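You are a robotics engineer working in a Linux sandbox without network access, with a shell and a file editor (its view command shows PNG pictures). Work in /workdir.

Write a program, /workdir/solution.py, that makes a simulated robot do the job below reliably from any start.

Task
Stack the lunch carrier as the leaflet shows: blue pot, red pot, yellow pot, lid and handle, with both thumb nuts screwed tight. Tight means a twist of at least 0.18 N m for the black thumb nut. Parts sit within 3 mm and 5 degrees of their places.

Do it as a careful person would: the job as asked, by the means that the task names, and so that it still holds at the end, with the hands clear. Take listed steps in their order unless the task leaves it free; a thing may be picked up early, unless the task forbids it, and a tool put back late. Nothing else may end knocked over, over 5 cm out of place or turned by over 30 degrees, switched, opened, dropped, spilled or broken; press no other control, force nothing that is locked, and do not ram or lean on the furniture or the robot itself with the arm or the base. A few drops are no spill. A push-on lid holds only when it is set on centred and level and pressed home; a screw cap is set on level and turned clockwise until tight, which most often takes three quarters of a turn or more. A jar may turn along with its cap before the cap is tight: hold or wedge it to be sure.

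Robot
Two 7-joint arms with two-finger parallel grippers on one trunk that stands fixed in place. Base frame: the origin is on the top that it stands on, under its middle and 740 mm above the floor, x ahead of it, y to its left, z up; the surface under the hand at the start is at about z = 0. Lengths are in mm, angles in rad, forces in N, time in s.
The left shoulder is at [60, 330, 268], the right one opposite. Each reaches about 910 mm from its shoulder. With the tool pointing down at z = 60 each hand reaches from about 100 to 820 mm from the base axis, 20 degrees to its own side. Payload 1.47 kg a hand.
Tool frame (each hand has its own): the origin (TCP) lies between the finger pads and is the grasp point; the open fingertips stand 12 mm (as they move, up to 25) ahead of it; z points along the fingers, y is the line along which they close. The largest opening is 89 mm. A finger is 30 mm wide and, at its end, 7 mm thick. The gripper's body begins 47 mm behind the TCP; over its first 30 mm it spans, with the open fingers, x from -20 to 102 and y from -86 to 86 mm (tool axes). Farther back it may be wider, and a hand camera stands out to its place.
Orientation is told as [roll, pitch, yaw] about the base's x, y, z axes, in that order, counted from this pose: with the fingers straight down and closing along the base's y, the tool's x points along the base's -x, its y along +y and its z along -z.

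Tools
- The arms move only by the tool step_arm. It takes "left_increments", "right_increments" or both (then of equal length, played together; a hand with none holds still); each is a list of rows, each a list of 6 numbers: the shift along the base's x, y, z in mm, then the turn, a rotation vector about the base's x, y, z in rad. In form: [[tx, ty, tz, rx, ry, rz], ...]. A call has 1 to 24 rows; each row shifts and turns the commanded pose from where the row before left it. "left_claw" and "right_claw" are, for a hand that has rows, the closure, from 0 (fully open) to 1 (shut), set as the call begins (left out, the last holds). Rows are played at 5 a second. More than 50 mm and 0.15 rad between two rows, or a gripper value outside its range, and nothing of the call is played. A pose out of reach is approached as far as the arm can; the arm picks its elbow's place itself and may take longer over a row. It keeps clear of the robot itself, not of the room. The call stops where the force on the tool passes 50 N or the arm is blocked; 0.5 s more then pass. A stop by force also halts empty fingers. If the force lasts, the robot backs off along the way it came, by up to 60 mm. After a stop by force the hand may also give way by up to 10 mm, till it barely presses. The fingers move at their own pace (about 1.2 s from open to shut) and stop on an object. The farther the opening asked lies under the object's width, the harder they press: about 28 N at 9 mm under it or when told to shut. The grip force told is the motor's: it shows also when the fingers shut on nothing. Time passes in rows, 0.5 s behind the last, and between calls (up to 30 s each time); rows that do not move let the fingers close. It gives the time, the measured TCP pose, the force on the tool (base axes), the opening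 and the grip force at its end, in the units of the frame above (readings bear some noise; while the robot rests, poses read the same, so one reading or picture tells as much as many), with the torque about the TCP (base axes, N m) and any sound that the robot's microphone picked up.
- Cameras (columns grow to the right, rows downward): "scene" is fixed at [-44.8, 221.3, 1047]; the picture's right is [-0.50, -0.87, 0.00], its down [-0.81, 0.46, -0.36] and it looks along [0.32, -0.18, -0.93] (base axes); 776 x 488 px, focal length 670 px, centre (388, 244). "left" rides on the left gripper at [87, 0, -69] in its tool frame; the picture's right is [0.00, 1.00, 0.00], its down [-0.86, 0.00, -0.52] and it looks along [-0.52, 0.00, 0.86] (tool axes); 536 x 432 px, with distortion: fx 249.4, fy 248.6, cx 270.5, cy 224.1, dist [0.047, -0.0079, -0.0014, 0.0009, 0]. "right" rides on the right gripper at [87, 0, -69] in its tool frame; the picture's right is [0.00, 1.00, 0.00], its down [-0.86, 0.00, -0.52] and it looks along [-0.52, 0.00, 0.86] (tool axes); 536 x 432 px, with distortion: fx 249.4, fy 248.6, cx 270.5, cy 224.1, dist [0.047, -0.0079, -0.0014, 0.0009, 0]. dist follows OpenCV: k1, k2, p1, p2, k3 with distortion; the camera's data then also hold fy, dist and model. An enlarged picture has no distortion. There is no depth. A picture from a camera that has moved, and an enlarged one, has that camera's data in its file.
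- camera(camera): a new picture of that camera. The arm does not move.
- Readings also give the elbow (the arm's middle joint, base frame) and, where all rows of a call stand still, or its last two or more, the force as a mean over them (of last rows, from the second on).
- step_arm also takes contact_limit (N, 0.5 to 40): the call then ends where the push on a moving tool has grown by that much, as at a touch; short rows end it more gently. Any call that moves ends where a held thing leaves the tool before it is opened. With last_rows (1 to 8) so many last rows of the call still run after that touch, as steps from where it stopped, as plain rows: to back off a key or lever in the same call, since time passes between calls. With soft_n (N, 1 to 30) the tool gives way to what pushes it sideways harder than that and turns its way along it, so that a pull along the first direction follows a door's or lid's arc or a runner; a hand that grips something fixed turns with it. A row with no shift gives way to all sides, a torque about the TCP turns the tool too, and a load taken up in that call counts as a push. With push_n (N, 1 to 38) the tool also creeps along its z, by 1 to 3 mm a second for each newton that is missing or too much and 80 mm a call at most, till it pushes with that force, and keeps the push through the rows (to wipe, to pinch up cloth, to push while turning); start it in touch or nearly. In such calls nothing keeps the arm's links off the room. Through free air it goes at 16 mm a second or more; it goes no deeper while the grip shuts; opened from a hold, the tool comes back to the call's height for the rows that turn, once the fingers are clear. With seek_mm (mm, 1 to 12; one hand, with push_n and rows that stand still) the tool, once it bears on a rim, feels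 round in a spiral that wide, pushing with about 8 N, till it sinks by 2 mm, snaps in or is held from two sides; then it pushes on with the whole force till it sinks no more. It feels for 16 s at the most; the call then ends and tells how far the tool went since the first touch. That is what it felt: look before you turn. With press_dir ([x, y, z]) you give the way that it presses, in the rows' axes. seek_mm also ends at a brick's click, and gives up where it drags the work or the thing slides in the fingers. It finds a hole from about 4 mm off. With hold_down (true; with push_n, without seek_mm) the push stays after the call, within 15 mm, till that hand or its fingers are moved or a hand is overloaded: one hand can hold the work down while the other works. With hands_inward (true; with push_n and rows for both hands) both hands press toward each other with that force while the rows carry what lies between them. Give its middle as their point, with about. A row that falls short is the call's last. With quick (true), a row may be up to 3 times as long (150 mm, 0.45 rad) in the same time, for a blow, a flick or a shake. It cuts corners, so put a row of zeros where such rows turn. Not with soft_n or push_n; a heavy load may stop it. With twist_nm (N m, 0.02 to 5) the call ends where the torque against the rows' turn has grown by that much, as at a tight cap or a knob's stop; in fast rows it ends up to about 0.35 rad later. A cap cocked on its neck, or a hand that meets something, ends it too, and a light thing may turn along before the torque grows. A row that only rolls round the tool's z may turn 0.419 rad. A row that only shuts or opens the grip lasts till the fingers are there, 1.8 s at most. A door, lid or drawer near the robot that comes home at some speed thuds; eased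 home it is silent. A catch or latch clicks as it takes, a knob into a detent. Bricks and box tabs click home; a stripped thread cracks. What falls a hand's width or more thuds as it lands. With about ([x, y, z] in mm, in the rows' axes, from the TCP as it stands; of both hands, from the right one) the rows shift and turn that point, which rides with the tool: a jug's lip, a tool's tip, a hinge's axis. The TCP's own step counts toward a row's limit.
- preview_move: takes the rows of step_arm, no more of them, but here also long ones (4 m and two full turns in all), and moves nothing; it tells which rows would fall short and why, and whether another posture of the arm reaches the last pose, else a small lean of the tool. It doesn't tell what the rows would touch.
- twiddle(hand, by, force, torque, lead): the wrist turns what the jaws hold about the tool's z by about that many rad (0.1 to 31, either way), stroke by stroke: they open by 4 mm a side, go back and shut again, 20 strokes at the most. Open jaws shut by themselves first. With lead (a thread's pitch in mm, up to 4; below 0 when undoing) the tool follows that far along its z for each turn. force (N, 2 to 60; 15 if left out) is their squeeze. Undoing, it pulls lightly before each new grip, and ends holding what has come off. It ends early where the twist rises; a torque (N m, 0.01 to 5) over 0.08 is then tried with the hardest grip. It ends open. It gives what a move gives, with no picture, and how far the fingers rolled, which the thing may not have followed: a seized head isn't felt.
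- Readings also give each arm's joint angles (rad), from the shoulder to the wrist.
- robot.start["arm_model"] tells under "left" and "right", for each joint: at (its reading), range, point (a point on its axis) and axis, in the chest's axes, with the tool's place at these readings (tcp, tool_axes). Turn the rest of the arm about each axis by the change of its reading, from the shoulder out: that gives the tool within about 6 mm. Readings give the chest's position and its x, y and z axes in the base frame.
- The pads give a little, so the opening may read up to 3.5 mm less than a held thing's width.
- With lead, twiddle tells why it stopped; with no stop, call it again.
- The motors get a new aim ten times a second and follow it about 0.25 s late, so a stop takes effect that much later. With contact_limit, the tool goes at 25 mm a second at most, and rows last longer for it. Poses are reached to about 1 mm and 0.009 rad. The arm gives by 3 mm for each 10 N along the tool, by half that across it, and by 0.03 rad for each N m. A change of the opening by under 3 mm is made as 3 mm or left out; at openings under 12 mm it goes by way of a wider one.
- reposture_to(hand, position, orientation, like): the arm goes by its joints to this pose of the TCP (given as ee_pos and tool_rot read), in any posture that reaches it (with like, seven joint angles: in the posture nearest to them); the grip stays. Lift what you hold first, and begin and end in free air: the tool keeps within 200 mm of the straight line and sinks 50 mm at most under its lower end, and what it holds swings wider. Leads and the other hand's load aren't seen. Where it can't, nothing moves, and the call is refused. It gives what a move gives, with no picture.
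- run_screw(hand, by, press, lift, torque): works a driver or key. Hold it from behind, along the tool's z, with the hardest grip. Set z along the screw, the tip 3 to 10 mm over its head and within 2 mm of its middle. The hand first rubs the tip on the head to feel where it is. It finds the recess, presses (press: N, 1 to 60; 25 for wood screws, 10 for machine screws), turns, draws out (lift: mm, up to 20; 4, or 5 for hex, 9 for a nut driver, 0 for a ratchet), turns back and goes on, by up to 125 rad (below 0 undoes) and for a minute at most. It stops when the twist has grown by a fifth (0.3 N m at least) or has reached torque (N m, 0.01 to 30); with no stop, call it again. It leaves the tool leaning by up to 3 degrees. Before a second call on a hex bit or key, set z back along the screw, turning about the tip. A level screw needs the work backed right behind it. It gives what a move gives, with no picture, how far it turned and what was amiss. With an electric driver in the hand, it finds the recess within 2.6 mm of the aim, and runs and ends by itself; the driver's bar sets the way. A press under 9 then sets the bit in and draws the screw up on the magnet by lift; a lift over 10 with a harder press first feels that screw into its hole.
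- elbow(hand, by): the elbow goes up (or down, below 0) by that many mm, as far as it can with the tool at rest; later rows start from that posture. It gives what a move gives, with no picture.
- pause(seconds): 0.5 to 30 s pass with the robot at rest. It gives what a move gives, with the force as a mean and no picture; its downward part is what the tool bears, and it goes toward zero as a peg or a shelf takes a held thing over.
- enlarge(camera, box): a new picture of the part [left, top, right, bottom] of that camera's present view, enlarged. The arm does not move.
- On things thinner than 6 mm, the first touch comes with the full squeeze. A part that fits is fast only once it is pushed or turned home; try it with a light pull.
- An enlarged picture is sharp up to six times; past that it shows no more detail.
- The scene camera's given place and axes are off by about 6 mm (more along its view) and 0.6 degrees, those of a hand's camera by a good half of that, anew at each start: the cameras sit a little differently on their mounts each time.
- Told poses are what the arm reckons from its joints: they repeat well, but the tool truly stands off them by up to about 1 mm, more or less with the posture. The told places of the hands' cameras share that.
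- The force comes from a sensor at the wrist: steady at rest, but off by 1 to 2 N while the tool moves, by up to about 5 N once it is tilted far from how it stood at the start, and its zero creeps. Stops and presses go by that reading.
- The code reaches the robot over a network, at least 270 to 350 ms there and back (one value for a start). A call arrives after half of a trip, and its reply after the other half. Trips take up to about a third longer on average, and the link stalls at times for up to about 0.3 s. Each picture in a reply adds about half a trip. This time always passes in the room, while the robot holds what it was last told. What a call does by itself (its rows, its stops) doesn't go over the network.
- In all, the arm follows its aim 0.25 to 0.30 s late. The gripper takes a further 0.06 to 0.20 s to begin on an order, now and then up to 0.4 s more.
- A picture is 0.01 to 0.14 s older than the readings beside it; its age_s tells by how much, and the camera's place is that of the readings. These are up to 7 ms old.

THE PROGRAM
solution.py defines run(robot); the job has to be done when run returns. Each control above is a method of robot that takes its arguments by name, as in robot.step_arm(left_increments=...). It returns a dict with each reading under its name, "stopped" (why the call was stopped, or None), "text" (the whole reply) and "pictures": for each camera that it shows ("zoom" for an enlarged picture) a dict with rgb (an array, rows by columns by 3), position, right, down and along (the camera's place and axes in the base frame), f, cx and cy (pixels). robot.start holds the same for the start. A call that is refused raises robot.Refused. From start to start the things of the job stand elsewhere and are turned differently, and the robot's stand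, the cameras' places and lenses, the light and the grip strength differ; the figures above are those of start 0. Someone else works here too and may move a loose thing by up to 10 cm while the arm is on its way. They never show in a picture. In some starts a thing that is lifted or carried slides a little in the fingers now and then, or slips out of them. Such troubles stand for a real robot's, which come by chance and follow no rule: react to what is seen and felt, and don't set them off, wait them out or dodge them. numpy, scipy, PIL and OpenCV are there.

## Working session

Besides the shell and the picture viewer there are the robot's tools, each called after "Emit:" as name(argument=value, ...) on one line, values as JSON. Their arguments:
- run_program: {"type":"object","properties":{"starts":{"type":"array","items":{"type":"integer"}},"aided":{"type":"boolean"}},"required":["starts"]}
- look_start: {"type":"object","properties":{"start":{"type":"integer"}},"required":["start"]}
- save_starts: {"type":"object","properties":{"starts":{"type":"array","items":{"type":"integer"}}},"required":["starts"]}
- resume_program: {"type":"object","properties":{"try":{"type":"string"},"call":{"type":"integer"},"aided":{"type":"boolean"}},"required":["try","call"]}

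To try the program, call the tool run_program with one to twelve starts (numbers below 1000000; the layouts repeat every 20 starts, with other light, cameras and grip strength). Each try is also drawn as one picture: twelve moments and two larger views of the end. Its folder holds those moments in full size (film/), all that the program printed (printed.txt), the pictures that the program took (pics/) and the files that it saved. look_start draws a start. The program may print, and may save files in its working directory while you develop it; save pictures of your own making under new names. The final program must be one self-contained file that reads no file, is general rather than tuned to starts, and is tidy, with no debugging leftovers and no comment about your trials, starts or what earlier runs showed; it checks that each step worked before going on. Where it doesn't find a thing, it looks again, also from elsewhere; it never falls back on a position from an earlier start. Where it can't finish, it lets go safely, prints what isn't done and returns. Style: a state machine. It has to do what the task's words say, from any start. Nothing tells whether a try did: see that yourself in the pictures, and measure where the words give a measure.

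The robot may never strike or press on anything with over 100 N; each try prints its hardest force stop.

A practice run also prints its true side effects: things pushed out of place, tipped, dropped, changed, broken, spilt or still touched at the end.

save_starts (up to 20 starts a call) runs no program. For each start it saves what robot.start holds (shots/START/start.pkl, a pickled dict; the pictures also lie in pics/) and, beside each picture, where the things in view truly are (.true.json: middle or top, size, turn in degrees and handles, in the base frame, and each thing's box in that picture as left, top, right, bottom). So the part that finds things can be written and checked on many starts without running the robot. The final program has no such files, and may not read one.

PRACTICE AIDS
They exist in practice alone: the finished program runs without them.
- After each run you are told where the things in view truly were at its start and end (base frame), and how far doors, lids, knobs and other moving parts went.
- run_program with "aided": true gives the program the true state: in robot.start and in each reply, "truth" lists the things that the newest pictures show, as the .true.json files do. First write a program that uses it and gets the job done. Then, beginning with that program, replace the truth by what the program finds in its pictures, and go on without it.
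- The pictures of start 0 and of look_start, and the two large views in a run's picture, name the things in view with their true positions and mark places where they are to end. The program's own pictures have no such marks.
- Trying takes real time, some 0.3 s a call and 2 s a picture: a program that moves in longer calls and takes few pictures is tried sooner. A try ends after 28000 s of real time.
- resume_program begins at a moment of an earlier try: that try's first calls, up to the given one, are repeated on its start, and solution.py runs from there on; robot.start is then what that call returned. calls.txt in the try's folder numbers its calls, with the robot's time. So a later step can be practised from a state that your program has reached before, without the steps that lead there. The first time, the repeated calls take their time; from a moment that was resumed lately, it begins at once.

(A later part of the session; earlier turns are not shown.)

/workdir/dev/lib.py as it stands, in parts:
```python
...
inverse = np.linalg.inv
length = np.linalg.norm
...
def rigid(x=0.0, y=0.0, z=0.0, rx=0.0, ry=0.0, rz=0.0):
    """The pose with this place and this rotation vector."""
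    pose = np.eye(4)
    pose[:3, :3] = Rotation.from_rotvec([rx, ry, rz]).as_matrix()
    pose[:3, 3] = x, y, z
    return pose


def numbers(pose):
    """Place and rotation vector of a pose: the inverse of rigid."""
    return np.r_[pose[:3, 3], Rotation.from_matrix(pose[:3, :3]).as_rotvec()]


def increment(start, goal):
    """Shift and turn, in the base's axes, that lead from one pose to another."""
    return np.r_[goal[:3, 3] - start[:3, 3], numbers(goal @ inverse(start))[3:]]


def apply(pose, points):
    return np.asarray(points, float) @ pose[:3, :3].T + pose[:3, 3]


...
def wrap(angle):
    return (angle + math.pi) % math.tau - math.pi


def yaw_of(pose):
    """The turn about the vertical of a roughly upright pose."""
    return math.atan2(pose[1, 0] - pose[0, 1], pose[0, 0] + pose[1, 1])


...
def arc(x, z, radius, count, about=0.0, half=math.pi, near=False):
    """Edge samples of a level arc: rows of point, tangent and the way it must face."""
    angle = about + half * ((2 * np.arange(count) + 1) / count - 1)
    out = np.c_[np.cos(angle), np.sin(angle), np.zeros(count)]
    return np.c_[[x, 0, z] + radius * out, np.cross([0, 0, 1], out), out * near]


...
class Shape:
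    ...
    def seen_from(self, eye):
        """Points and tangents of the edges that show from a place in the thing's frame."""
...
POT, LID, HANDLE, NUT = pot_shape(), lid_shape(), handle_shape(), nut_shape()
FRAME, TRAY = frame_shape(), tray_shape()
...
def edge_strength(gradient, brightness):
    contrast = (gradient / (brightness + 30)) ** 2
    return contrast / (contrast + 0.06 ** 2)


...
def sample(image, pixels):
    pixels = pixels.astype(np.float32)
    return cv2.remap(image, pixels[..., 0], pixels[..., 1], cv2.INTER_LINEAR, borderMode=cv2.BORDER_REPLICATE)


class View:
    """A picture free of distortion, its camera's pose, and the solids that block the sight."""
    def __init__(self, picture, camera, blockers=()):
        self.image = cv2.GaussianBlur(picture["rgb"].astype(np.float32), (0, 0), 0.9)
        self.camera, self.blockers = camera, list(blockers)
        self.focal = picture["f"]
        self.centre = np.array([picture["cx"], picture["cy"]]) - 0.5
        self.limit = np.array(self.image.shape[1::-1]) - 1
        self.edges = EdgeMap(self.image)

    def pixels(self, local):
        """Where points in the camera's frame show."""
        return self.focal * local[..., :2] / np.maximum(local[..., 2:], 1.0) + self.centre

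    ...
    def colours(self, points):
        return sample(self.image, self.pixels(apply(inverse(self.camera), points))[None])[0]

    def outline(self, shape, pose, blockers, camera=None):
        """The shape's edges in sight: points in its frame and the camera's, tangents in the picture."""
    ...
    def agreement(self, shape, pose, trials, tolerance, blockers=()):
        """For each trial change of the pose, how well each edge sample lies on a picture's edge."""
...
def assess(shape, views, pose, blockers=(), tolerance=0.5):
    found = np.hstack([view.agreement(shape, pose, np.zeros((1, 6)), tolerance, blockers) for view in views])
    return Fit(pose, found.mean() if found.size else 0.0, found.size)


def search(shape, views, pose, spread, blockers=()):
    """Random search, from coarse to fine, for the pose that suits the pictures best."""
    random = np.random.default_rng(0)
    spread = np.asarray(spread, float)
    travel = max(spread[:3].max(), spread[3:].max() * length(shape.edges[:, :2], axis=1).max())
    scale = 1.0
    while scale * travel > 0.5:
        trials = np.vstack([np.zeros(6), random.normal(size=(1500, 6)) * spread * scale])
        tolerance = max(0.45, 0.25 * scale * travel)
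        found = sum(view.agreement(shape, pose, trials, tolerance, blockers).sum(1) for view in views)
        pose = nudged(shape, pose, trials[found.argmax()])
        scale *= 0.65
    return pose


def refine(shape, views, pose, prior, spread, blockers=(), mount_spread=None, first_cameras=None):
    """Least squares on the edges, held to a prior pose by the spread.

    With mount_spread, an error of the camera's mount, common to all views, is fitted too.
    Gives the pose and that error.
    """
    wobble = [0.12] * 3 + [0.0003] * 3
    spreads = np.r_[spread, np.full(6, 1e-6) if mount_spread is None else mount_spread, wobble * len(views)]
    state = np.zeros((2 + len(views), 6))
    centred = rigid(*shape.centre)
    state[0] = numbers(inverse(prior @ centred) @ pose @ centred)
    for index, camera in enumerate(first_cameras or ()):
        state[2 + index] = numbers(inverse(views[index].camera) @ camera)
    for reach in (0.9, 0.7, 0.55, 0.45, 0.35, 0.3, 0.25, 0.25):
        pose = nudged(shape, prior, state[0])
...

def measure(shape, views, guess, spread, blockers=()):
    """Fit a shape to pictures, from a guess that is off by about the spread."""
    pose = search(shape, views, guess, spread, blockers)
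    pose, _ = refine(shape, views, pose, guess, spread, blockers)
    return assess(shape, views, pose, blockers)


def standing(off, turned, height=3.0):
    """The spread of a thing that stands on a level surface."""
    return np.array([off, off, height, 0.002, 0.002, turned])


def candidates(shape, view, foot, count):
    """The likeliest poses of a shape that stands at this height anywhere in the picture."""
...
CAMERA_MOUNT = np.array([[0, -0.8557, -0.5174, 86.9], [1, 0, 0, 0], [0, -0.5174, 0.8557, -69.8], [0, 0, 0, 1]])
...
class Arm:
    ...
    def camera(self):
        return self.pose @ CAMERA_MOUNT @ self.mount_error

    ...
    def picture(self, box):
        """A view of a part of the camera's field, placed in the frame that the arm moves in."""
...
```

View /tmp/m.png

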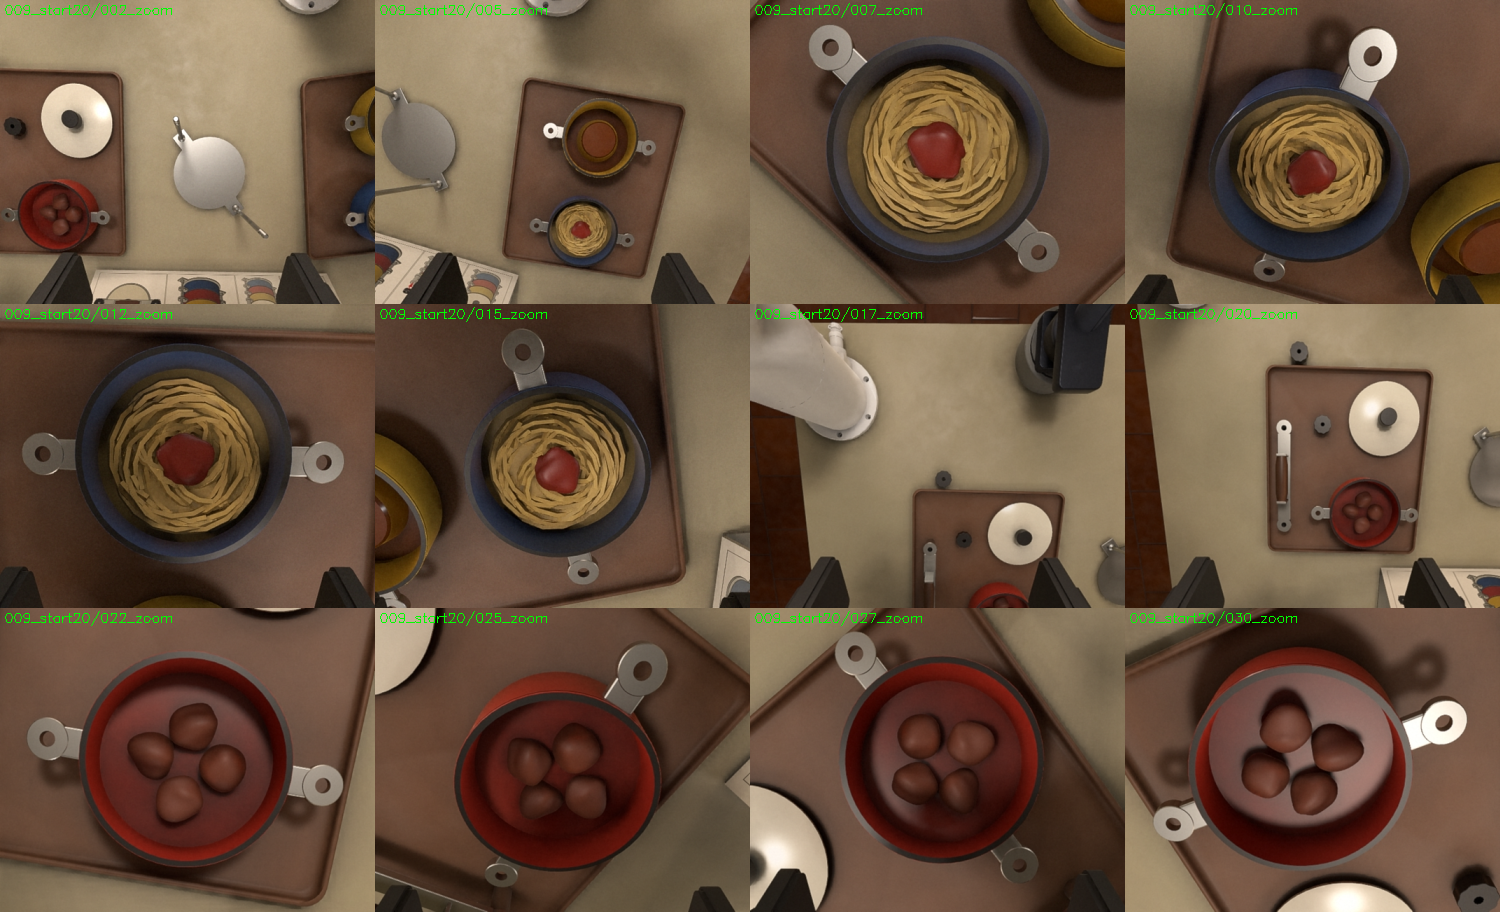

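```bash
cd /workdir && cat >> src/c_vision.py <<'EOF'
def calibrate(shape, views, guess):
    """Fit a standing shape and the error of the camera's mount to views from several sides."""
    spread = np.array([4.0, 4.0, 4.0, 0.008, 0.008, 0.03])
    singles = [measure(shape, [view], guess, spread).pose for view in views]
    cameras = [guess @ inverse(single) @ view.camera for single, view in zip(singles, views)]
    pose, error = refine(shape, views, guess, guess, standing(10.0, 0.1, 5.0), (), [3.0] * 3 + [0.007] * 3, cameras)
    return pose, rigid(*error)


EOF
cat src/[a-d]*.py > dev/lib.py
cat > dev/t_cal.py <<'EOF'
import sys,glob,pickle,time; sys.path.insert(0,'dev')
from lib import *
np.set_printoptions(precision=2,suppress=True,linewidth=200)
rng=np.random.default_rng(1)
for f in sorted(glob.glob('runs/*/survey.pkl')):
    S=pickle.load(open(f,'rb'))
    for hand,(P,VV) in S['cal'].items():
        V=[View(v['pic'],v['cam'],v['block']) for v in VV]; t0=time.time()
        g=P@rigid(*rng.normal(size=2)*3,0,rz=rng.normal()*.01)
        pose,err=calibrate(POT,V,g)
        for v in V: v.camera=v.camera@err
        off=np.array([ (v['cam']-v['tool']@CAMERA_MOUNT)[:3,3] for v in VV])
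        e=numbers(err); 
        print(f[-13:-11],hand[0],'d',(pose-P)[:3,3],'yaw %.1f'%np.degrees(wrap(yaw_of(pose)-yaw_of(P))),'mount',e[:3],e[3:]*1e3,'sc',np.array([assess(POT,[v],pose).score for v in V]),'off',off.mean(0),off.std(0).max().round(2),'%.1f'%(time.time()-t0))
EOF
python dev/t_cal.py
```

```text
20 l d [-1.67 -1.62  1.52] yaw -0.2 mount [2.08 2.81 1.49] [ 5.63  4.33 -2.78] sc [0.67 0.66 0.66 0.61] off [-1.1  -1.46  0.38] 0.47 0.6
20 r d [-0.35 -1.23  0.71] yaw -0.4 mount [ 0.08  1.5  -0.02] [-0.04  1.66 -2.85] sc [0.72 0.68 0.69 0.68] off [-0.66 -0.75  0.43] 0.36 0.6
21 l d [1.   1.11 1.76] yaw -0.5 mount [-0.2  -0.14  1.44] [ 0.77 -0.38 -0.77] sc [0.65 0.66 0.65 0.56] off [0.79 0.57 0.12] 0.25 0.6
21 r d [0.51 0.32 0.85] yaw -0.0 mount [-0.31 -2.46 -3.51] [ 9.56 -0.06  0.72] sc [0.73 0.71 0.71 0.69] off [0.26 0.52 0.24] 0.46 0.6
22 l d [-0.55  0.02  1.  ] yaw 0.3 mount [-2.   -0.87  1.  ] [ 2.19 -2.95 -3.54] sc [0.66 0.67 0.7  0.63] off [-1.15  0.89  0.07] 0.54 0.6
22 r d [-0.87  0.2   0.57] yaw 0.1 mount [-0.8   0.91  1.67] [ 4.47 -6.8   0.46] sc [0.72 0.7  0.7  0.68] off [-0.94  0.25  0.41] 0.28 0.7
23 l d [-1.11 -0.01  1.37] yaw 0.5 mount [-0.28 -0.57 -4.22] [ 0.57 -1.96 -0.5 ] sc [0.67 0.63 0.69 0.68] off [-1.04 -0.52  0.24] 0.5 0.6
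23 r d [ 1.3   0.16 -0.56] yaw 0.3 mount [-0.73  0.61  9.52] [-0.3  -3.71  4.48] sc [0.7  0.68 0.67 0.67] off [-0.6  -0.59  0.08] 0.47 0.7
24 l d [0.49 1.82 0.37] yaw 0.1 mount [ 1.99 -2.88 -6.48] [ 3.86 -3.18 -4.7 ] sc [0.66 0.66 0.7  0.63] off [0.14 1.03 0.25] 0.28 0.6
24 r d [-0.17  0.8   0.93] yaw 0.0 mount [ 1.38 -1.8  -0.11] [ 4.94 -4.03 -0.19] sc [0.72 0.7  0.71 0.67] off [-0.29  0.44  0.29] 0.26 0.6
25 l d [-1.11 -0.14  0.78] yaw 0.3 mount [ 2.84 -2.3   1.85] [ 5.85  4.37 -1.11] sc [0.67 0.69 0.68 0.67] off [-0.84 -0.91 -0.  ] 0.33 0.6
25 r d [-0.98 -0.48 -0.45] yaw 0.0 mount [ 0.45 -0.44  6.54] [-2.74 -2.72  3.12] sc [0.68 0.68 0.69 0.65] off [-0.61 -0.56  0.13] 0.21 0.6
26 l d [0.33 1.11 1.1 ] yaw 0.1 mount [-2.61  1.46 -2.67] [ 2.14  2.39 -2.53] sc [0.7  0.7  0.7  0.65] off [0.14 1.22 0.16] 0.4 0.6
26 r d [-0.24  1.02  1.02] yaw 0.1 mount [-0.18 -1.16 -3.14] [ 2.51 -6.08 -0.31] sc [0.72 0.69 0.7  0.68] off [-0.38  0.78  0.32] 0.4 0.6
27 l d [-0.14  0.87  0.93] yaw 0.2 mount [ 1.31  2.04 -3.72] [ 2.33  0.47 -2.04] sc [0.7  0.68 0.71 0.65] off [ 0.06  0.79 -0.18] 0.42 0.6
27 r d [-2.33  0.41  1.23] yaw -0.3 mount [ 2.13  4.91 -6.16] [ 1.73 -2.7   7.4 ] sc [0.55 0.65 0.5  0.48] off [0.04 0.8  0.11] 0.19 0.6
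28 l d [-0.01 -0.91  1.67] yaw 0.2 mount [ 0.06 -1.25  1.21] [ 7.17 -4.58 -2.99] sc [0.69 0.69 0.69 0.71] off [ 0.45 -1.27  0.47] 0.5 0.6
28 r d [-0.1  -1.    0.92] yaw -0.2 mount [ 0.24  1.79 -2.33] [ 4.29 -0.51 -1.84] sc [0.7  0.63 0.71 0.61] off [ 0.21 -0.78  0.17] 0.46 0.6
29 l d [ 1.41 -0.28  0.57] yaw 0.4 mount [-1.52 -3.45 -2.22] [ 9.18 -2.37 -6.15] sc [0.67 0.68 0.7  0.63] off [ 1.27  0.19 -0.14] 0.39 0.6
29 r d [0.9  0.38 0.63] yaw -0.3 mount [ 2.87 -1.24 -2.26] [ 4.57 -1.33 -0.36] sc [0.7  0.67 0.71 0.64] off [0.51 0.5  0.07] 0.26 0.6
30 l d [-0.82 -0.79  1.34] yaw -0.0 mount [-1.24  3.88 -7.36] [ 1.79 -2.13 -0.68] sc [0.71 0.66 0.69 0.64] off [-0.44 -1.3  -0.11] 0.78 0.6
30 r d [-0.49 -0.84  1.66] yaw -0.1 mount [1.66 0.79 0.58] [ 5.02 -4.84 -0.6 ] sc [0.73 0.7  0.71 0.67] off [-0.25 -0.48  0.04] 0.3 0.6
31 l d [0.92 0.63 0.68] yaw -0.4 mount [-1.05  0.08 -5.46] [-0.27  4.69 -1.19] sc [0.73 0.67 0.71 0.65] off [ 0.96  0.3  -0.06] 0.28 0.6
31 r d [0.6  0.4  0.64] yaw -0.0 mount [-1.83 -1.38  3.51] [-1.54 -2.66  4.25] sc [0.72 0.7  0.72 0.68] off [0.34 0.16 0.45] 0.41 0.6
32 l d [0.52 0.09 0.2 ] yaw 0.5 mount [-3.01 -0.43 -1.99] [ 4.18  1.01 -1.16] sc [0.69 0.68 0.7  0.65] off [ 1.23 -0.24  0.36] 0.21 0.6
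32 r d [0.91 0.34 1.36] yaw -0.0 mount [-1.19  1.82  1.19] [ 4.35 -0.77 -2.71] sc [0.7  0.7  0.65 0.68] off [0.65 0.15 0.51] 0.28 0.6
33 l d [-1.79  0.1   1.11] yaw -0.3 mount [0.89 4.55 4.39] [ 7.98 -1.75 -5.98] sc [0.65 0.66 0.66 0.66] off [-1.29 -0.48  0.1 ] 0.34 0.6
33 r d [-0.37 -0.56  1.48] yaw 0.0 mount [-1.    2.29  3.54] [ 5.23  6.87 -0.94] sc [0.71 0.7  0.68 0.69] off [-0.92 -0.64  0.26] 0.29 0.6
34 l d [ 1.22 -0.1   1.25] yaw 0.4 mount [-2.85  3.99  3.22] [ 5.24  2.95 -0.32] sc [0.69 0.67 0.71 0.65] off [1.33 0.06 0.16] 0.47 0.6
34 r d [1.05 0.5  0.77] yaw 0.0 mount [-1.83  2.33  0.6 ] [-0.18  2.75  2.93] sc [0.72 0.7  0.7  0.67] off [0.74 0.52 0.4 ] 0.47 0.6
35 l d [-0.82 -1.66  1.16] yaw -0.1 mount [-0.77  2.83  1.18] [ 0.07  3.01 -2.44] sc [0.73 0.7  0.71 0.65] off [-0.35 -1.22 -0.07] 0.47 0.6
35 r d [-0.22 -0.91  0.35] yaw -0.1 mount [-0.34  0.5   0.19] [ 2.47  4.39 -2.98] sc [0.71 0.69 0.69 0.65] off [ 0.01 -0.78  0.04] 0.28 0.6
36 l d [ 1.25 -0.67  1.01] yaw 0.1 mount [-1.64 -1.53 -4.06] [ 3.21  4.47 -1.09] sc [0.66 0.66 0.67 0.58] off [ 1.11 -0.45  0.51] 0.27 0.6
36 r d [ 1.07 -0.74  1.36] yaw 0.1 mount [ 1.29  0.47 -9.39] [-5.61 -0.85 -2.68] sc [0.69 0.7  0.7  0.68] off [ 0.8  -0.05 -0.76] 0.66 0.6
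37 l d [-0.49  1.36  0.75] yaw -0.1 mount [1.15 2.36 7.15] [10.03 -1.38  2.82] sc [0.66 0.69 0.69 0.68] off [-0.48  1.16  0.11] 0.44 0.6
37 r d [-0.39  0.08  1.05] yaw 0.1 mount [-6.68  1.71 -5.42] [-2.48 -2.21  8.3 ] sc [0.72 0.68 0.72 0.66] off [-0.77  0.36  0.45] 0.44 0.6
38 l d [-1.32  1.42  1.69] yaw 0.7 mount [ 2.46  1.01 -4.24] [ 8.62  2.29 -1.79] sc [0.69 0.64 0.63 0.62] off [-0.3   1.03 -0.12] 0.22 0.5
38 r d [-0.31  0.61  0.84] yaw -0.1 mount [-0.95 -0.44  2.37] [5.89 3.98 3.23] sc [0.73 0.68 0.71 0.66] off [-0.64  0.42  0.12] 0.53 0.6
39 l d [-0.69  1.5   0.22] yaw 0.1 mount [1.34 3.63 0.31] [ 5.2   5.84 -2.5 ] sc [0.69 0.67 0.71 0.64] off [-0.83  1.15  0.  ] 0.48 0.5
39 r d [-0.93  0.98  1.52] yaw 0.2 mount [2.91 3.13 5.56] [-6.03  1.23 -0.48] sc [0.71 0.67 0.69 0.67] off [-0.8   0.51  0.47] 0.35 0.6
```

```bash
cd /workdir && cat > dev/draw.py <<'EOF'
import cv2, numpy as np
def overlay(lib, view, items, scale=1, path=None):
    rgb=getattr(view,'rgb',view.image)
    im=cv2.resize(np.clip(rgb,0,255).astype(np.uint8),None,fx=scale,fy=scale,interpolation=cv2.INTER_CUBIC)[:,:,::-1].copy()
    for it in items:
        shape,pose=it[:2]; bl=it[2] if len(it)>2 else ()
        _,local,_=view.outline(shape,pose,bl)
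        for u,v in view.pixels(local):
            cv2.circle(im,(int(round(((u+.5)*scale-.5)*16)),int(round(((v+.5)*scale-.5)*16))),12,(0,255,0),-1,cv2.LINE_AA,4)
    if path: cv2.imwrite(path,im)
    return im
EOF
cat > /tmp/t.py <<'EOF'
import sys,glob,pickle,time; sys.path.insert(0,'dev')
import lib; from lib import *; from draw import overlay
np.set_printoptions(precision=2,suppress=True,linewidth=200)
S=pickle.load(open('runs/010_start27/survey.pkl','rb')); P,VV=S['cal']['right']
V=[View(v['pic'],v['cam'],v['block']) for v in VV]
ims=[]
for v in V:
    f=measure(POT,[v],P,np.array([4.0, 4.0, 4.0, 0.008, 0.008, 0.03])); print(f.score,increment(P,f.pose))
    ims.append(overlay(lib,v,[(POT,f.pose)]))
cv2.imwrite('/tmp/m.png',np.vstack([np.hstack(ims[:2]),np.hstack(ims[2:])]))
EOF
python /tmp/t.py
```

```text
0.71225566 [-5.31 -1.93 -4.35 -0.    0.    0.  ]
0.69580764 [-3.79 -0.22 -6.25 -0.    0.    0.  ]
0.7161891 [-1.28  5.   -6.72  0.    0.    0.01]
0.6723641 [-1.68  1.2  -6.65  0.    0.01  0.  ]
```

View /tmp/m.png

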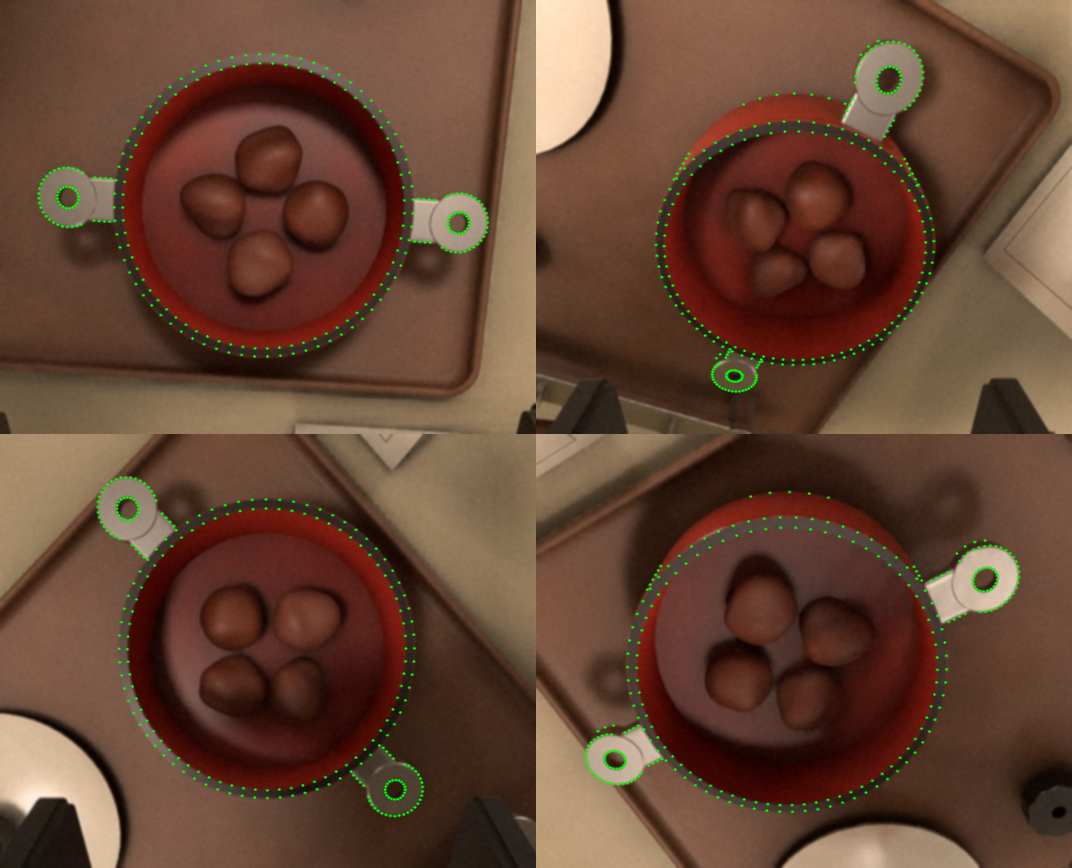

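```bash
cd /workdir && python - <<'EOF'
import re
p='src/c_vision.py'; s=open(p).read()
s=s.replace('''    return contrast / (contrast + 0.06 ** 2)''','''    return contrast / (contrast + 0.045 ** 2)''')
s=s.replace('''        self.image = cv2.GaussianBlur(picture["rgb"].astype(np.float32), (0, 0), 0.9)
''','''        self.rgb = cv2.GaussianBlur(picture["rgb"].astype(np.float32), (0, 0), 0.9)
        self.image = 2 * self.rgb - self.rgb.mean(2, keepdims=True)
''')
s=s.replace('''        return sample(self.image, self.pixels(apply(inverse(self.camera), points))[None])[0]''','''        return sample(self.rgb, self.pixels(apply(inverse(self.camera), points))[None])[0]''')
s=s.replace('''def search(shape, views, pose, spread, blockers=()):''','''def search(shape, views, pose, spread, blockers, random):''')
s=s.replace('''    random = np.random.default_rng(0)
''','')
s=s.replace('''def measure(shape, views, guess, spread, blockers=()):
    """Fit a shape to pictures, from a guess that is off by about the spread."""
    pose = search(shape, views, guess, spread, blockers)
    pose, _ = refine(shape, views, pose, guess, spread, blockers)
    return assess(shape, views, pose, blockers)
''','''def measure(shape, views, guess, spread, blockers=(), tries=4):
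    """Fit a shape to pictures, from a guess that is off by about the spread."""
    fits = []
    for seed in range(tries):
        pose = search(shape, views, guess, spread, blockers, np.random.default_rng(seed))
        pose, _ = refine(shape, views, pose, guess, spread, blockers)
        fits.append(assess(shape, views, pose, blockers))
    return max(fits, key=lambda fit: fit.score * math.sqrt(fit.shown))
''')
s=s.replace("np.array([4.0, 4.0, 4.0, 0.008, 0.008, 0.03])","np.array([5.0, 5.0, 5.0, 0.008, 0.008, 0.03])")
open(p,'w').write(s)
EOF
cat src/[a-d]*.py > dev/lib.py
cat > dev/t_feat.py <<'EOF'
import sys,glob,pickle,time; sys.path.insert(0,'dev')
from lib import *
from multiprocessing import Pool
cv2.setNumThreads(1)
shapes={'frame':(FRAME,0),'pot':(POT,5),'lid':(LID,5),'handle':(HANDLE,5),'nut':(NUT,2.5),'tray':(TRAY,0)}
def one(f):
    S=pickle.load(open(f,'rb')); out=[]
    for vi,vv in enumerate(S['views']):
        v=View(vv['pic'],vv['cam'],vv['block'])
        for n,(sh,foot) in shapes.items():
            T=[t for t in S['truth'] if (n in t['name'] and not(n=='pot' and 'lid' in t['name']))]
            for k,c in enumerate(candidates(sh,v,foot,5)):
                fit=measure(sh,[v],c,standing(2.5,.04),tries=1)
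                d=[length(fit.pose[:2,3]-t['centre'][:2]) for t in T]; j=int(np.argmin(d))
                out.append(dict(f=f,vi=vi,n=n,k=k,fit=tuple(fit),d=d[j],name=T[j]['name'] if d[j]<12 else None,dyaw=np.degrees(wrap(2*(yaw_of(fit.pose)-np.radians(T[j]['yaw'])))/2)))
    return out
if __name__=='__main__':
    with Pool(2) as p: R=sum(p.map(one,sorted(glob.glob('runs/*/survey.pkl'))),[])
    pickle.dump(R,open('dev/feat.pkl','wb'))
EOF
export OMP_NUM_THREADS=1 OPENBLAS_NUM_THREADS=1; time python dev/t_feat.py; python dev/t_cal.py | awk '{print}' | grep -E "27 r|23 r|36 r"
```

```text
23 r d [ 1.31  0.17 -0.56] yaw 0.3 mount [-0.74  0.58  9.48] [-0.46 -3.64  4.3 ] sc [0.72 0.69 0.69 0.7 ] off [-0.6  -0.59  0.08] 0.47 1.8
27 r d [-2.34  0.4   1.21] yaw -0.2 mount [ 2.1   4.96 -6.19] [ 1.95 -2.52  7.16] sc [0.59 0.67 0.51 0.51] off [0.04 0.8  0.11] 0.19 1.7
36 r d [ 1.05 -0.74  1.33] yaw 0.1 mount [ 1.22  0.46 -9.44] [-5.64 -0.55 -2.79] sc [0.71 0.72 0.72 0.71] off [ 0.8  -0.05 -0.76] 0.66 1.9
real	2m24.768s
user	4m22.419s
sys	0m0.500s
```

```bash
cd /workdir && cat > /tmp/t.py <<'EOF'
import sys,glob,pickle,time,itertools; sys.path.insert(0,'dev')
import lib; from lib import *; from draw import overlay
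np.set_printoptions(precision=2,suppress=True,linewidth=200)
S=pickle.load(open('runs/010_start27/survey.pkl','rb')); P,VV=S['cal']['right']
for sub in list(itertools.combinations(range(4),3))+[(0,1,2,3)]:
    V=[View(v['pic'],v['cam'],v['block']) for v in VV]
    pose,err=calibrate(POT,[V[i] for i in sub],P)
    for v in V: v.camera=v.camera@err
    print(sub,(pose-P)[:3,3],numbers(err)*[1,1,1,1e3,1e3,1e3],np.array([assess(POT,[v],pose).score for v in V]))
    print('   ',[ (measure(POT,[v],pose,standing(3,.02)).pose-pose)[:3,3] for v in V])
print([v['pic'].get('age_s') for v in VV])
EOF
python /tmp/t.py; cat runs/010_start27/printed.txt | tail -20; tail -14 runs/010_start27/calls.txt | cut -c1-150
```

```text
(0, 1, 2) [-1.87  0.84  1.06] [ 1.6   4.13 -6.16 -1.22  2.42  5.4 ] [0.67 0.69 0.65 0.2 ]
    [array([-0.08, -0.11,  1.14]), array([0.18, 0.06, 0.15]), array([-0.15,  0.07, -1.22]), array([-1.3 , -1.59, -0.02])]
(0, 1, 3) [-2.58 -0.01 -0.25] [ 0.68  3.83 -4.48  0.69  3.77 -3.86] [0.69 0.68 0.25 0.69]
    [array([ 0.07, -0.24,  0.75]), array([ 0.16,  0.11, -0.25]), array([ 0.08,  1.87, -1.63]), array([-0.38,  0.14, -0.57])]
(0, 2, 3) [-2.23  0.18  2.06] [ 3.54  5.37 -7.    2.71 -7.33  3.45] [0.61 0.48 0.55 0.58]
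    [array([ 0.37, -0.16,  1.2 ]), array([0.3 , 0.88, 0.18]), array([-0.08,  0.68, -1.15]), array([-0.37, -0.42, -0.12])]
(1, 2, 3) [-2.7   0.66  1.81] [ 1.92  5.25 -7.08  1.25 -3.54  8.67] [0.26 0.66 0.58 0.63]
    [array([ 1.03, -1.04,  1.48]), array([0.14, 0.  , 0.53]), array([-0.3 ,  0.52, -0.88]), array([ 0.05, -0.45,  0.25])]
(0, 1, 2, 3) [-2.34  0.4   1.21] [ 2.1   4.96 -6.19  1.95 -2.51  7.14] [0.59 0.67 0.51 0.51]
    [array([ 0.35, -0.42,  1.16]), array([0.2 , 0.23, 0.16]), array([-0.19,  0.75, -1.21]), array([-0.51, -0.52, -0.14])]
[0.026, 0.048, 0.036, 0.037]
11 17.4 s step_arm
12 17.8 s enlarge
13 20.2 s step_arm
14 20.6 s enlarge
15 23.1 s step_arm
16 23.4 s enlarge
17 25.3 s step_arm
18 25.6 s enlarge
19 28.9 s step_arm
20 29.3 s enlarge
21 32.4 s step_arm
22 32.7 s enlarge
23 35.8 s step_arm
24 36.2 s enlarge
```

```bash
cd /workdir && cat > /tmp/t.py <<'EOF'
import sys,glob,pickle,time,itertools; sys.path.insert(0,'dev')
import lib; from lib import *; from draw import overlay
np.set_printoptions(precision=2,suppress=True,linewidth=200)
lib.standing=lambda off,t,h=3: np.array([off,off,h,.01,.01,t])
for f in sorted(glob.glob('runs/*/survey.pkl'))[3:11]:
  S=pickle.load(open(f,'rb'))
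  for hand,(P,VV) in S['cal'].items():
    V=[View(v['pic'],v['cam'],v['block']) for v in VV]
    pose,err=calibrate(POT,V,P)
    for v in V: v.camera=v.camera@err
    print(f[-13:-11],hand[0],increment(P,pose)*[1,1,1,1e3,1e3,1e3],numbers(err)*[1,1,1,1e3,1e3,1e3],np.array([assess(POT,[v],pose).score for v in V]))
    if '27' in f and hand=='right':
        for v in VV: print('    ',increment(v['tool']@CAMERA_MOUNT,v['cam'])*[1,1,1,1e3,1e3,1e3])
        print([t for t in S['truth'] if 'red' in t['name']])
EOF
python /tmp/t.py
```

```text
23 l [-1.14 -0.01  1.39  1.55  1.72  8.93] [-0.28 -0.75 -4.18 -0.22 -2.03 -0.31] [0.67 0.66 0.7  0.71]
23 r [ 1.37  0.2  -0.58  4.86 -4.34  5.19] [-0.78  0.7   9.52  0.15 -3.38  3.6 ] [0.72 0.7  0.69 0.7 ]
24 l [0.46 1.84 0.38 2.8  2.02 1.02] [ 2.   -3.07 -6.42  3.05 -3.3  -4.28] [0.68 0.69 0.7  0.67]
24 r [-0.17  0.8   0.91  0.88 -0.46  0.7 ] [ 1.35 -1.72 -0.15  5.31 -3.85 -0.68] [0.75 0.7  0.73 0.7 ]
25 l [-1.17 -0.16  0.78 -0.77  2.71  3.61] [ 2.88 -2.4   1.88  5.44  4.12 -0.37] [0.68 0.71 0.69 0.7 ]
25 r [-1.01 -0.47 -0.49  1.67  1.63  0.88] [ 0.44 -0.33  6.53 -2.18 -2.57  2.41] [0.69 0.69 0.7  0.67]
26 l [ 0.26  1.13  1.13  3.03  3.46 -0.  ] [-2.56  1.24 -2.65  1.15  2.   -1.55] [0.7  0.71 0.71 0.68]
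26 r [-0.25  1.04  0.99  2.23  0.36  3.02] [-0.21 -1.11 -3.17  2.74 -5.87 -1.17] [0.74 0.7  0.71 0.7 ]
27 l [-0.18  0.86  0.92  0.31  1.81  3.18] [ 1.33  1.91 -3.66  1.83  0.29 -1.35] [0.7  0.69 0.72 0.68]
27 r [-2.4   0.38  1.22 -3.28  3.82 -4.39] [ 2.11  4.86 -6.22  1.5  -2.62  7.36] [0.58 0.67 0.52 0.51]
     [ 0.03  0.7  -0.08 -0.63  1.51 -0.34]
     [ 0.13  0.77  0.14 -0.49 -1.52 -0.36]
     [ 0.27  0.94 -0.02 -0.51 -0.53  1.3 ]
     [-0.25  0.8   0.41 -1.14 -2.63  0.03]
[{'name': 'red lunch pot', 'centre': [443.0, -85.0, 27.0], 'size': [170.0, 112.0, 44.0], 'yaw': -90.0, 'tilt': 0, 'foot_top_z': [5.0, 49.0]}]
28 l [-0.05 -0.91  1.69  1.39  2.21  3.67] [ 0.08 -1.4   1.23  6.5  -4.72 -2.43] [0.69 0.71 0.7  0.73]
28 r [-0.1  -1.02  0.9  -1.48  0.01 -3.5 ] [ 0.25  1.8  -2.37  4.31 -0.47 -2.53] [0.71 0.65 0.73 0.64]
29 l [ 1.38 -0.26  0.56  2.18  2.05  7.4 ] [-1.52 -3.59 -2.18  8.63 -2.41 -5.97] [0.69 0.7  0.71 0.66]
29 r [ 0.91  0.39  0.61  1.59 -1.23 -4.25] [ 2.83 -1.16 -2.29  4.95 -1.07 -1.  ] [0.72 0.68 0.72 0.68]
30 l [-0.91 -0.77  1.35  2.35  4.78 -1.6 ] [-1.24  3.61 -7.32  0.71 -2.26  0.28] [0.72 0.68 0.71 0.68]
30 r [-0.54 -0.84  1.62  1.06  2.63 -0.9 ] [ 1.62  0.86  0.57  5.37 -4.54 -1.49] [0.75 0.7  0.72 0.7 ]
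```

```bash
cd /workdir && sed -i 's/wobble = \[0.12\] \* 3 + \[0.0003\] \* 3/wobble = [0.2] * 3 + [0.0005] * 3/' src/c_vision.py && cat src/[a-d]*.py > dev/lib.py && cat > dev/t_feat2.py <<'EOF'
import sys,glob,pickle,time; sys.path.insert(0,'dev')
from lib import *
np.set_printoptions(precision=2,suppress=True,linewidth=200)
R=pickle.load(open('dev/feat.pkl','rb'))
shapes={'frame':FRAME,'pot':POT,'lid':LID,'handle':HANDLE,'nut':NUT,'tray':TRAY}
def ring(r,z,n=24,x=0): return arc(x,z,r,n)[:,:3]
cur=None
for r in R:
    if (r['f'],r['vi'])!=cur:
        cur=(r['f'],r['vi']); vv=pickle.load(open(r['f'],'rb'))['views'][r['vi']]; v=View(vv['pic'],vv['cam'],vv['block'])
    pose,score,shown=r['fit']; sh=shapes[r['n']]
    full=len(sh.seen_from(apply(inverse(pose),v.camera[:3,3]))[0]); r['frac']=shown/full; r['score']=score
    pts=v.outline(sh,pose,())[0]; ag=v.agreement(sh,pose,np.zeros((1,6)),.5)[0]
    def grp(m): return ag[m].mean() if m.sum() else 0
    rad=length(pts[:,:2],axis=1); col=lambda p: np.median(v.colours(apply(pose,p)),0)
    white=np.percentile(v.rgb.mean(2),70)
    sat=lambda c:(c.max()-c.min())/(c.max()+5)
    n=r['n']
    if n=='pot':
        c=v.colours(apply(pose,np.vstack([ring(51,38,40),ring(52,30,40)])))+5
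        r['x']=[grp(rad<57),grp(rad>58),np.mean(c[:,2]>1.05*c[:,0]),np.mean(c[:,1]<0.5*c[:,0]),np.mean((c[:,1]>0.62*c[:,0])&(c[:,2]<0.55*c[:,1]))]
    elif n=='frame': r['x']=[grp(rad<60.5),grp((rad>60.5)&(pts[:,2]<10)),grp(pts[:,2]>10),sat(col(ring(40,6)))]
    elif n=='lid': r['x']=[grp(rad>50),grp(rad<50),col(ring(45,8)).mean()/white,col(ring(7,31)).mean()/col(ring(45,8)).mean(),sat(col(ring(45,8)))]
    elif n=='nut': r['x']=[grp(rad>5),grp(rad<5),col(ring(9,15)).mean()/white,col(ring(9,15)).mean()/col(ring(21,0)).mean(),sat(col(ring(9,15))),col(ring(1,15)).mean()/col(ring(8,15)).mean()]
    elif n=='handle': r['x']=[grp(rad>64),grp(rad<64)]
    else: r['x']=[0]
pickle.dump(R,open('dev/feat2.pkl','wb'))
EOF
python dev/t_feat2.py; cat > /tmp/t.py <<'EOF'
import pickle,numpy as np
np.set_printoptions(precision=2,suppress=True,linewidth=200)
R=pickle.load(open('dev/feat2.pkl','rb'))
for n in ('pot','frame','lid','handle','nut','tray'):
    print('==',n)
    for name in sorted({str(r['name']) for r in R if r['n']==n}):
        A=np.array([[r['score'],r['frac']]+r['x'] for r in R if r['n']==n and str(r['name'])==name and r['frac']>0.7 and (name!='None' or r['score']>0.25)])
        if len(A): print(name[:12],len(A),'min',A.min(0),'p5',np.percentile(A,5,axis=0),'med',np.median(A,0),'max',A.max(0))
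EOF
python /tmp/t.py
```

```text
== pot
None 79 min [0.25 0.72 0.24 0.01 0.   0.   0.  ] p5 [0.25 0.79 0.27 0.02 0.   0.   0.  ] med [0.28 1.   0.44 0.06 0.   0.   0.  ] max [0.33 1.   0.54 0.28 0.1  0.14 0.14]
blue lunch p 29 min [0.23 0.71 0.2  0.25 0.   0.   0.  ] p5 [0.24 0.76 0.23 0.26 0.08 0.   0.  ] med [0.55 1.   0.55 0.54 0.33 0.   0.  ] max [0.61 1.   0.63 0.6  0.71 0.   0.  ]
red lunch po 39 min [0.23 0.7  0.18 0.27 0.   0.53 0.  ] p5 [0.27 0.71 0.26 0.27 0.   0.57 0.  ] med [0.57 1.   0.61 0.49 0.   0.7  0.  ] max [0.65 1.   0.73 0.6  0.   0.95 0.  ]
yellow lunch 23 min [0.21 0.81 0.21 0.   0.   0.   0.17] p5 [0.27 1.   0.37 0.31 0.   0.   0.44] med [0.58 1.   0.57 0.6  0.   0.   0.79] max [0.65 1.   0.67 0.63 0.   0.   0.99]
== frame
None 7 min [ 0.25  0.71  0.43 -0.02 -0.01  0.06] p5 [ 0.26  0.71  0.46 -0.02  0.02  0.07] med [0.27 0.79 0.73 0.02 0.1  0.13] max [0.34 0.82 0.76 0.14 0.31 0.72]
lunch carrie 21 min [0.38 0.7  0.53 0.37 0.27 0.  ] p5 [0.43 0.91 0.62 0.39 0.34 0.01] med [0.54 1.   0.73 0.52 0.48 0.08] max [0.58 1.   0.76 0.63 0.56 0.13]
== lid
None 199 min [ 0.25  0.71  0.2  -0.07  0.19  0.48  0.  ] p5 [ 0.27  0.83  0.37 -0.03  0.25  0.82  0.09] med [0.38 1.   0.52 0.04 0.36 1.06 0.59] max [0.56 1.   0.79 0.43 1.73 3.43 0.8 ]
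white lunch  60 min [0.66 0.75 0.76 0.45 1.3  0.2  0.06] p5 [0.67 0.85 0.76 0.48 1.33 0.21 0.08] med [0.7  1.   0.77 0.54 1.41 0.24 0.14] max [0.73 1.   0.79 0.63 1.52 0.59 0.26]
== handle
None 41 min [0.26 0.74 0.08 0.01] p5 [0.26 0.79 0.08 0.02] med [0.29 1.   0.49 0.07] max [0.35 1.   0.61 0.5 ]
carrying han 23 min [0.52 0.71 0.48 0.54] p5 [0.53 0.74 0.5  0.55] med [0.57 1.   0.54 0.6 ] max [0.61 1.   0.59 0.67]
== nut
None 238 min [ 0.25  0.74  0.23 -0.02  0.27  0.22  0.    0.11] p5 [ 0.26  1.    0.26 -0.    0.3   0.24  0.04  0.21] med [0.31 1.   0.34 0.11 0.61 1.43 0.14 0.97] max [0.52 1.   0.65 0.43 1.84 3.17 0.67 1.43]
black thumb  74 min [0.36 1.   0.36 0.22 0.23 0.38 0.01 0.06] p5 [0.41 1.   0.44 0.25 0.27 0.4  0.02 0.09] med [0.47 1.   0.51 0.32 0.55 0.62 0.1  0.25] max [0.56 1.   0.64 0.42 0.85 1.27 0.25 0.76]
== tray
None 269 min [0.27 0.7  0.  ] p5 [0.31 0.93 0.  ] med [0.38 1.   0.  ] max [0.63 1.   0.  ]
brown parts  53 min [0.43 0.71 0.  ] p5 [0.52 0.99 0.  ] med [0.65 1.   0.  ] max [0.75 1.   0.  ]
```

```bash
cd /workdir && cat > /tmp/t.py <<'EOF'
import pickle,numpy as np
np.set_printoptions(precision=2,suppress=True,linewidth=200)
R=pickle.load(open('dev/feat2.pkl','rb'))
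def show(r): print(r['f'][-13:-11],r['vi'],r['n'],r['name'],'k',r['k'],'d %.1f yaw %.1f sc %.2f fr %.2f'%(r['d'],r['dyaw'],r['score'],r['frac']),np.array(r['x']),r['fit'][0][:3,3].round())
for r in R:
    if r['n']=='pot' and r['name'] and r['frac']>.7 and (r['score']<.42 or ('blue' in r['name'] and r['x'][2]<.2)): show(r)
for r in R:
    if r['n']=='nut' and not r['name'] and r['score']>.33 and r['x'][5]<.85 and r['x'][4]<.35 and r['x'][2]<1.0: show(r)
for r in R:
    if r['n']=='nut' and r['name'] and (r['x'][5]>.55 or r['x'][3]>1): show(r)
EOF
python /tmp/t.py
```

```text
21 3 pot red lunch pot k 3 d 5.3 yaw 9.4 sc 0.23 fr 1.00 [0.18 0.29 0.   0.6  0.  ] [438. -35.   4.]
22 1 pot blue lunch pot k 3 d 11.1 yaw -8.2 sc 0.24 fr 1.00 [0.23 0.25 0.23 0.   0.  ] [426. 470.   5.]
26 3 pot red lunch pot k 4 d 7.4 yaw 7.6 sc 0.30 fr 1.00 [0.31 0.28 0.   0.57 0.  ] [437. -81.  -3.]
28 1 pot blue lunch pot k 3 d 11.6 yaw 11.3 sc 0.24 fr 1.00 [0.22 0.26 0.   0.   0.  ] [405. 369.   9.]
31 3 pot red lunch pot k 4 d 10.1 yaw -7.2 sc 0.25 fr 1.00 [0.24 0.27 0.   0.62 0.  ] [436. -78.   0.]
33 1 pot yellow lunch pot k 3 d 10.4 yaw 11.3 sc 0.24 fr 1.00 [0.21 0.28 0.   0.   0.17] [291. 395.   1.]
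33 3 pot red lunch pot k 3 d 9.2 yaw 7.5 sc 0.33 fr 1.00 [0.35 0.3  0.   0.57 0.  ] [434. -88.   0.]
34 3 pot red lunch pot k 3 d 9.9 yaw 7.7 sc 0.28 fr 1.00 [0.3  0.27 0.   0.57 0.  ] [433. -84.  -1.]
35 3 pot red lunch pot k 3 d 9.9 yaw 8.4 sc 0.27 fr 1.00 [0.26 0.28 0.   0.53 0.  ] [434. -88.  -2.]
36 1 pot blue lunch pot k 4 d 9.7 yaw 10.6 sc 0.23 fr 1.00 [0.2  0.26 0.   0.   0.  ] [356. 437.   6.]
37 1 pot yellow lunch pot k 4 d 6.1 yaw -30.9 sc 0.21 fr 1.00 [0.35 0.   0.   0.   0.42] [259. 459.   1.]
21 0 nut None k 1 d 580.3 yaw -19.0 sc 0.36 fr 1.00 [0.36 0.36 0.69 2.36 0.17 0.25] [445. 407.   0.]
22 2 nut None k 3 d 69.5 yaw 62.0 sc 0.34 fr 1.00 [0.32 0.42 0.67 1.37 0.11 0.2 ] [ 328. -158.   -1.]
23 2 nut None k 3 d 78.9 yaw -8.0 sc 0.34 fr 1.00 [0.32 0.39 0.62 1.34 0.15 0.17] [ 329. -268.   -2.]
24 2 nut None k 3 d 56.9 yaw 85.0 sc 0.34 fr 1.00 [0.32 0.42 0.62 1.34 0.1  0.2 ] [ 325. -240.   -1.]
32 2 nut None k 4 d 201.7 yaw 66.0 sc 0.37 fr 1.00 [0.36 0.42 0.76 1.4  0.08 0.32] [ 274. -214.   -2.]
33 0 nut None k 0 d 576.3 yaw 79.0 sc 0.35 fr 1.00 [0.34 0.38 0.67 1.93 0.18 0.29] [438. 348.  -1.]
33 0 nut None k 2 d 319.8 yaw 79.0 sc 0.36 fr 1.00 [0.35 0.43 0.64 1.67 0.16 0.37] [447. -27.  -1.]
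38 2 nut None k 3 d 62.6 yaw -90.0 sc 0.34 fr 1.00 [0.33 0.4  0.6  1.34 0.18 0.17] [ 331. -217.   -1.]
39 3 nut None k 4 d 130.1 yaw -47.0 sc 0.34 fr 1.00 [0.33 0.38 0.7  1.37 0.12 0.26] [ 465. -221.   -1.]
20 3 nut black thumb nut k 1 d 4.4 yaw -79.0 sc 0.47 fr 1.00 [0.53 0.26 0.72 1.17 0.14 0.14] [ 286. -127.   -2.]
22 3 nut black thumb nut k 3 d 3.7 yaw 62.0 sc 0.46 fr 1.00 [0.5  0.29 0.74 1.23 0.07 0.18] [ 256. -154.   -1.]
24 2 nut black thumb nut k 2 d 4.4 yaw -46.0 sc 0.44 fr 1.00 [0.46 0.35 0.41 0.46 0.09 0.76] [ 200. -209.    4.]
26 3 nut black thumb nut k 1 d 3.9 yaw -7.0 sc 0.46 fr 1.00 [0.51 0.29 0.59 1.05 0.09 0.19] [ 244. -200.    1.]
28 2 nut black thumb nut k 2 d 0.7 yaw 0.0 sc 0.52 fr 1.00 [0.59 0.27 0.44 0.47 0.07 0.62] [ 183. -217.    4.]
30 3 nut black thumb nut k 1 d 1.9 yaw 81.0 sc 0.51 fr 1.00 [0.55 0.34 0.74 1.27 0.03 0.14] [ 244. -172.    1.]
35 2 nut black thumb nut k 0 d 1.5 yaw -18.0 sc 0.56 fr 1.00 [0.64 0.28 0.39 0.41 0.09 0.65] [ 181. -231.    3.]
35 2 nut black thumb nut k 1 d 3.6 yaw -12.0 sc 0.50 fr 1.00 [0.57 0.27 0.46 0.49 0.08 0.63] [ 179. -116.    5.]
37 2 nut black thumb nut k 0 d 8.1 yaw 25.0 sc 0.52 fr 1.00 [0.58 0.32 0.46 0.48 0.08 0.7 ] [ 190. -196.    4.]
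39 2 nut black thumb nut k 2 d 7.3 yaw -76.0 sc 0.46 fr 1.00 [0.52 0.28 0.44 0.48 0.12 0.63] [ 195. -171.    3.]
```

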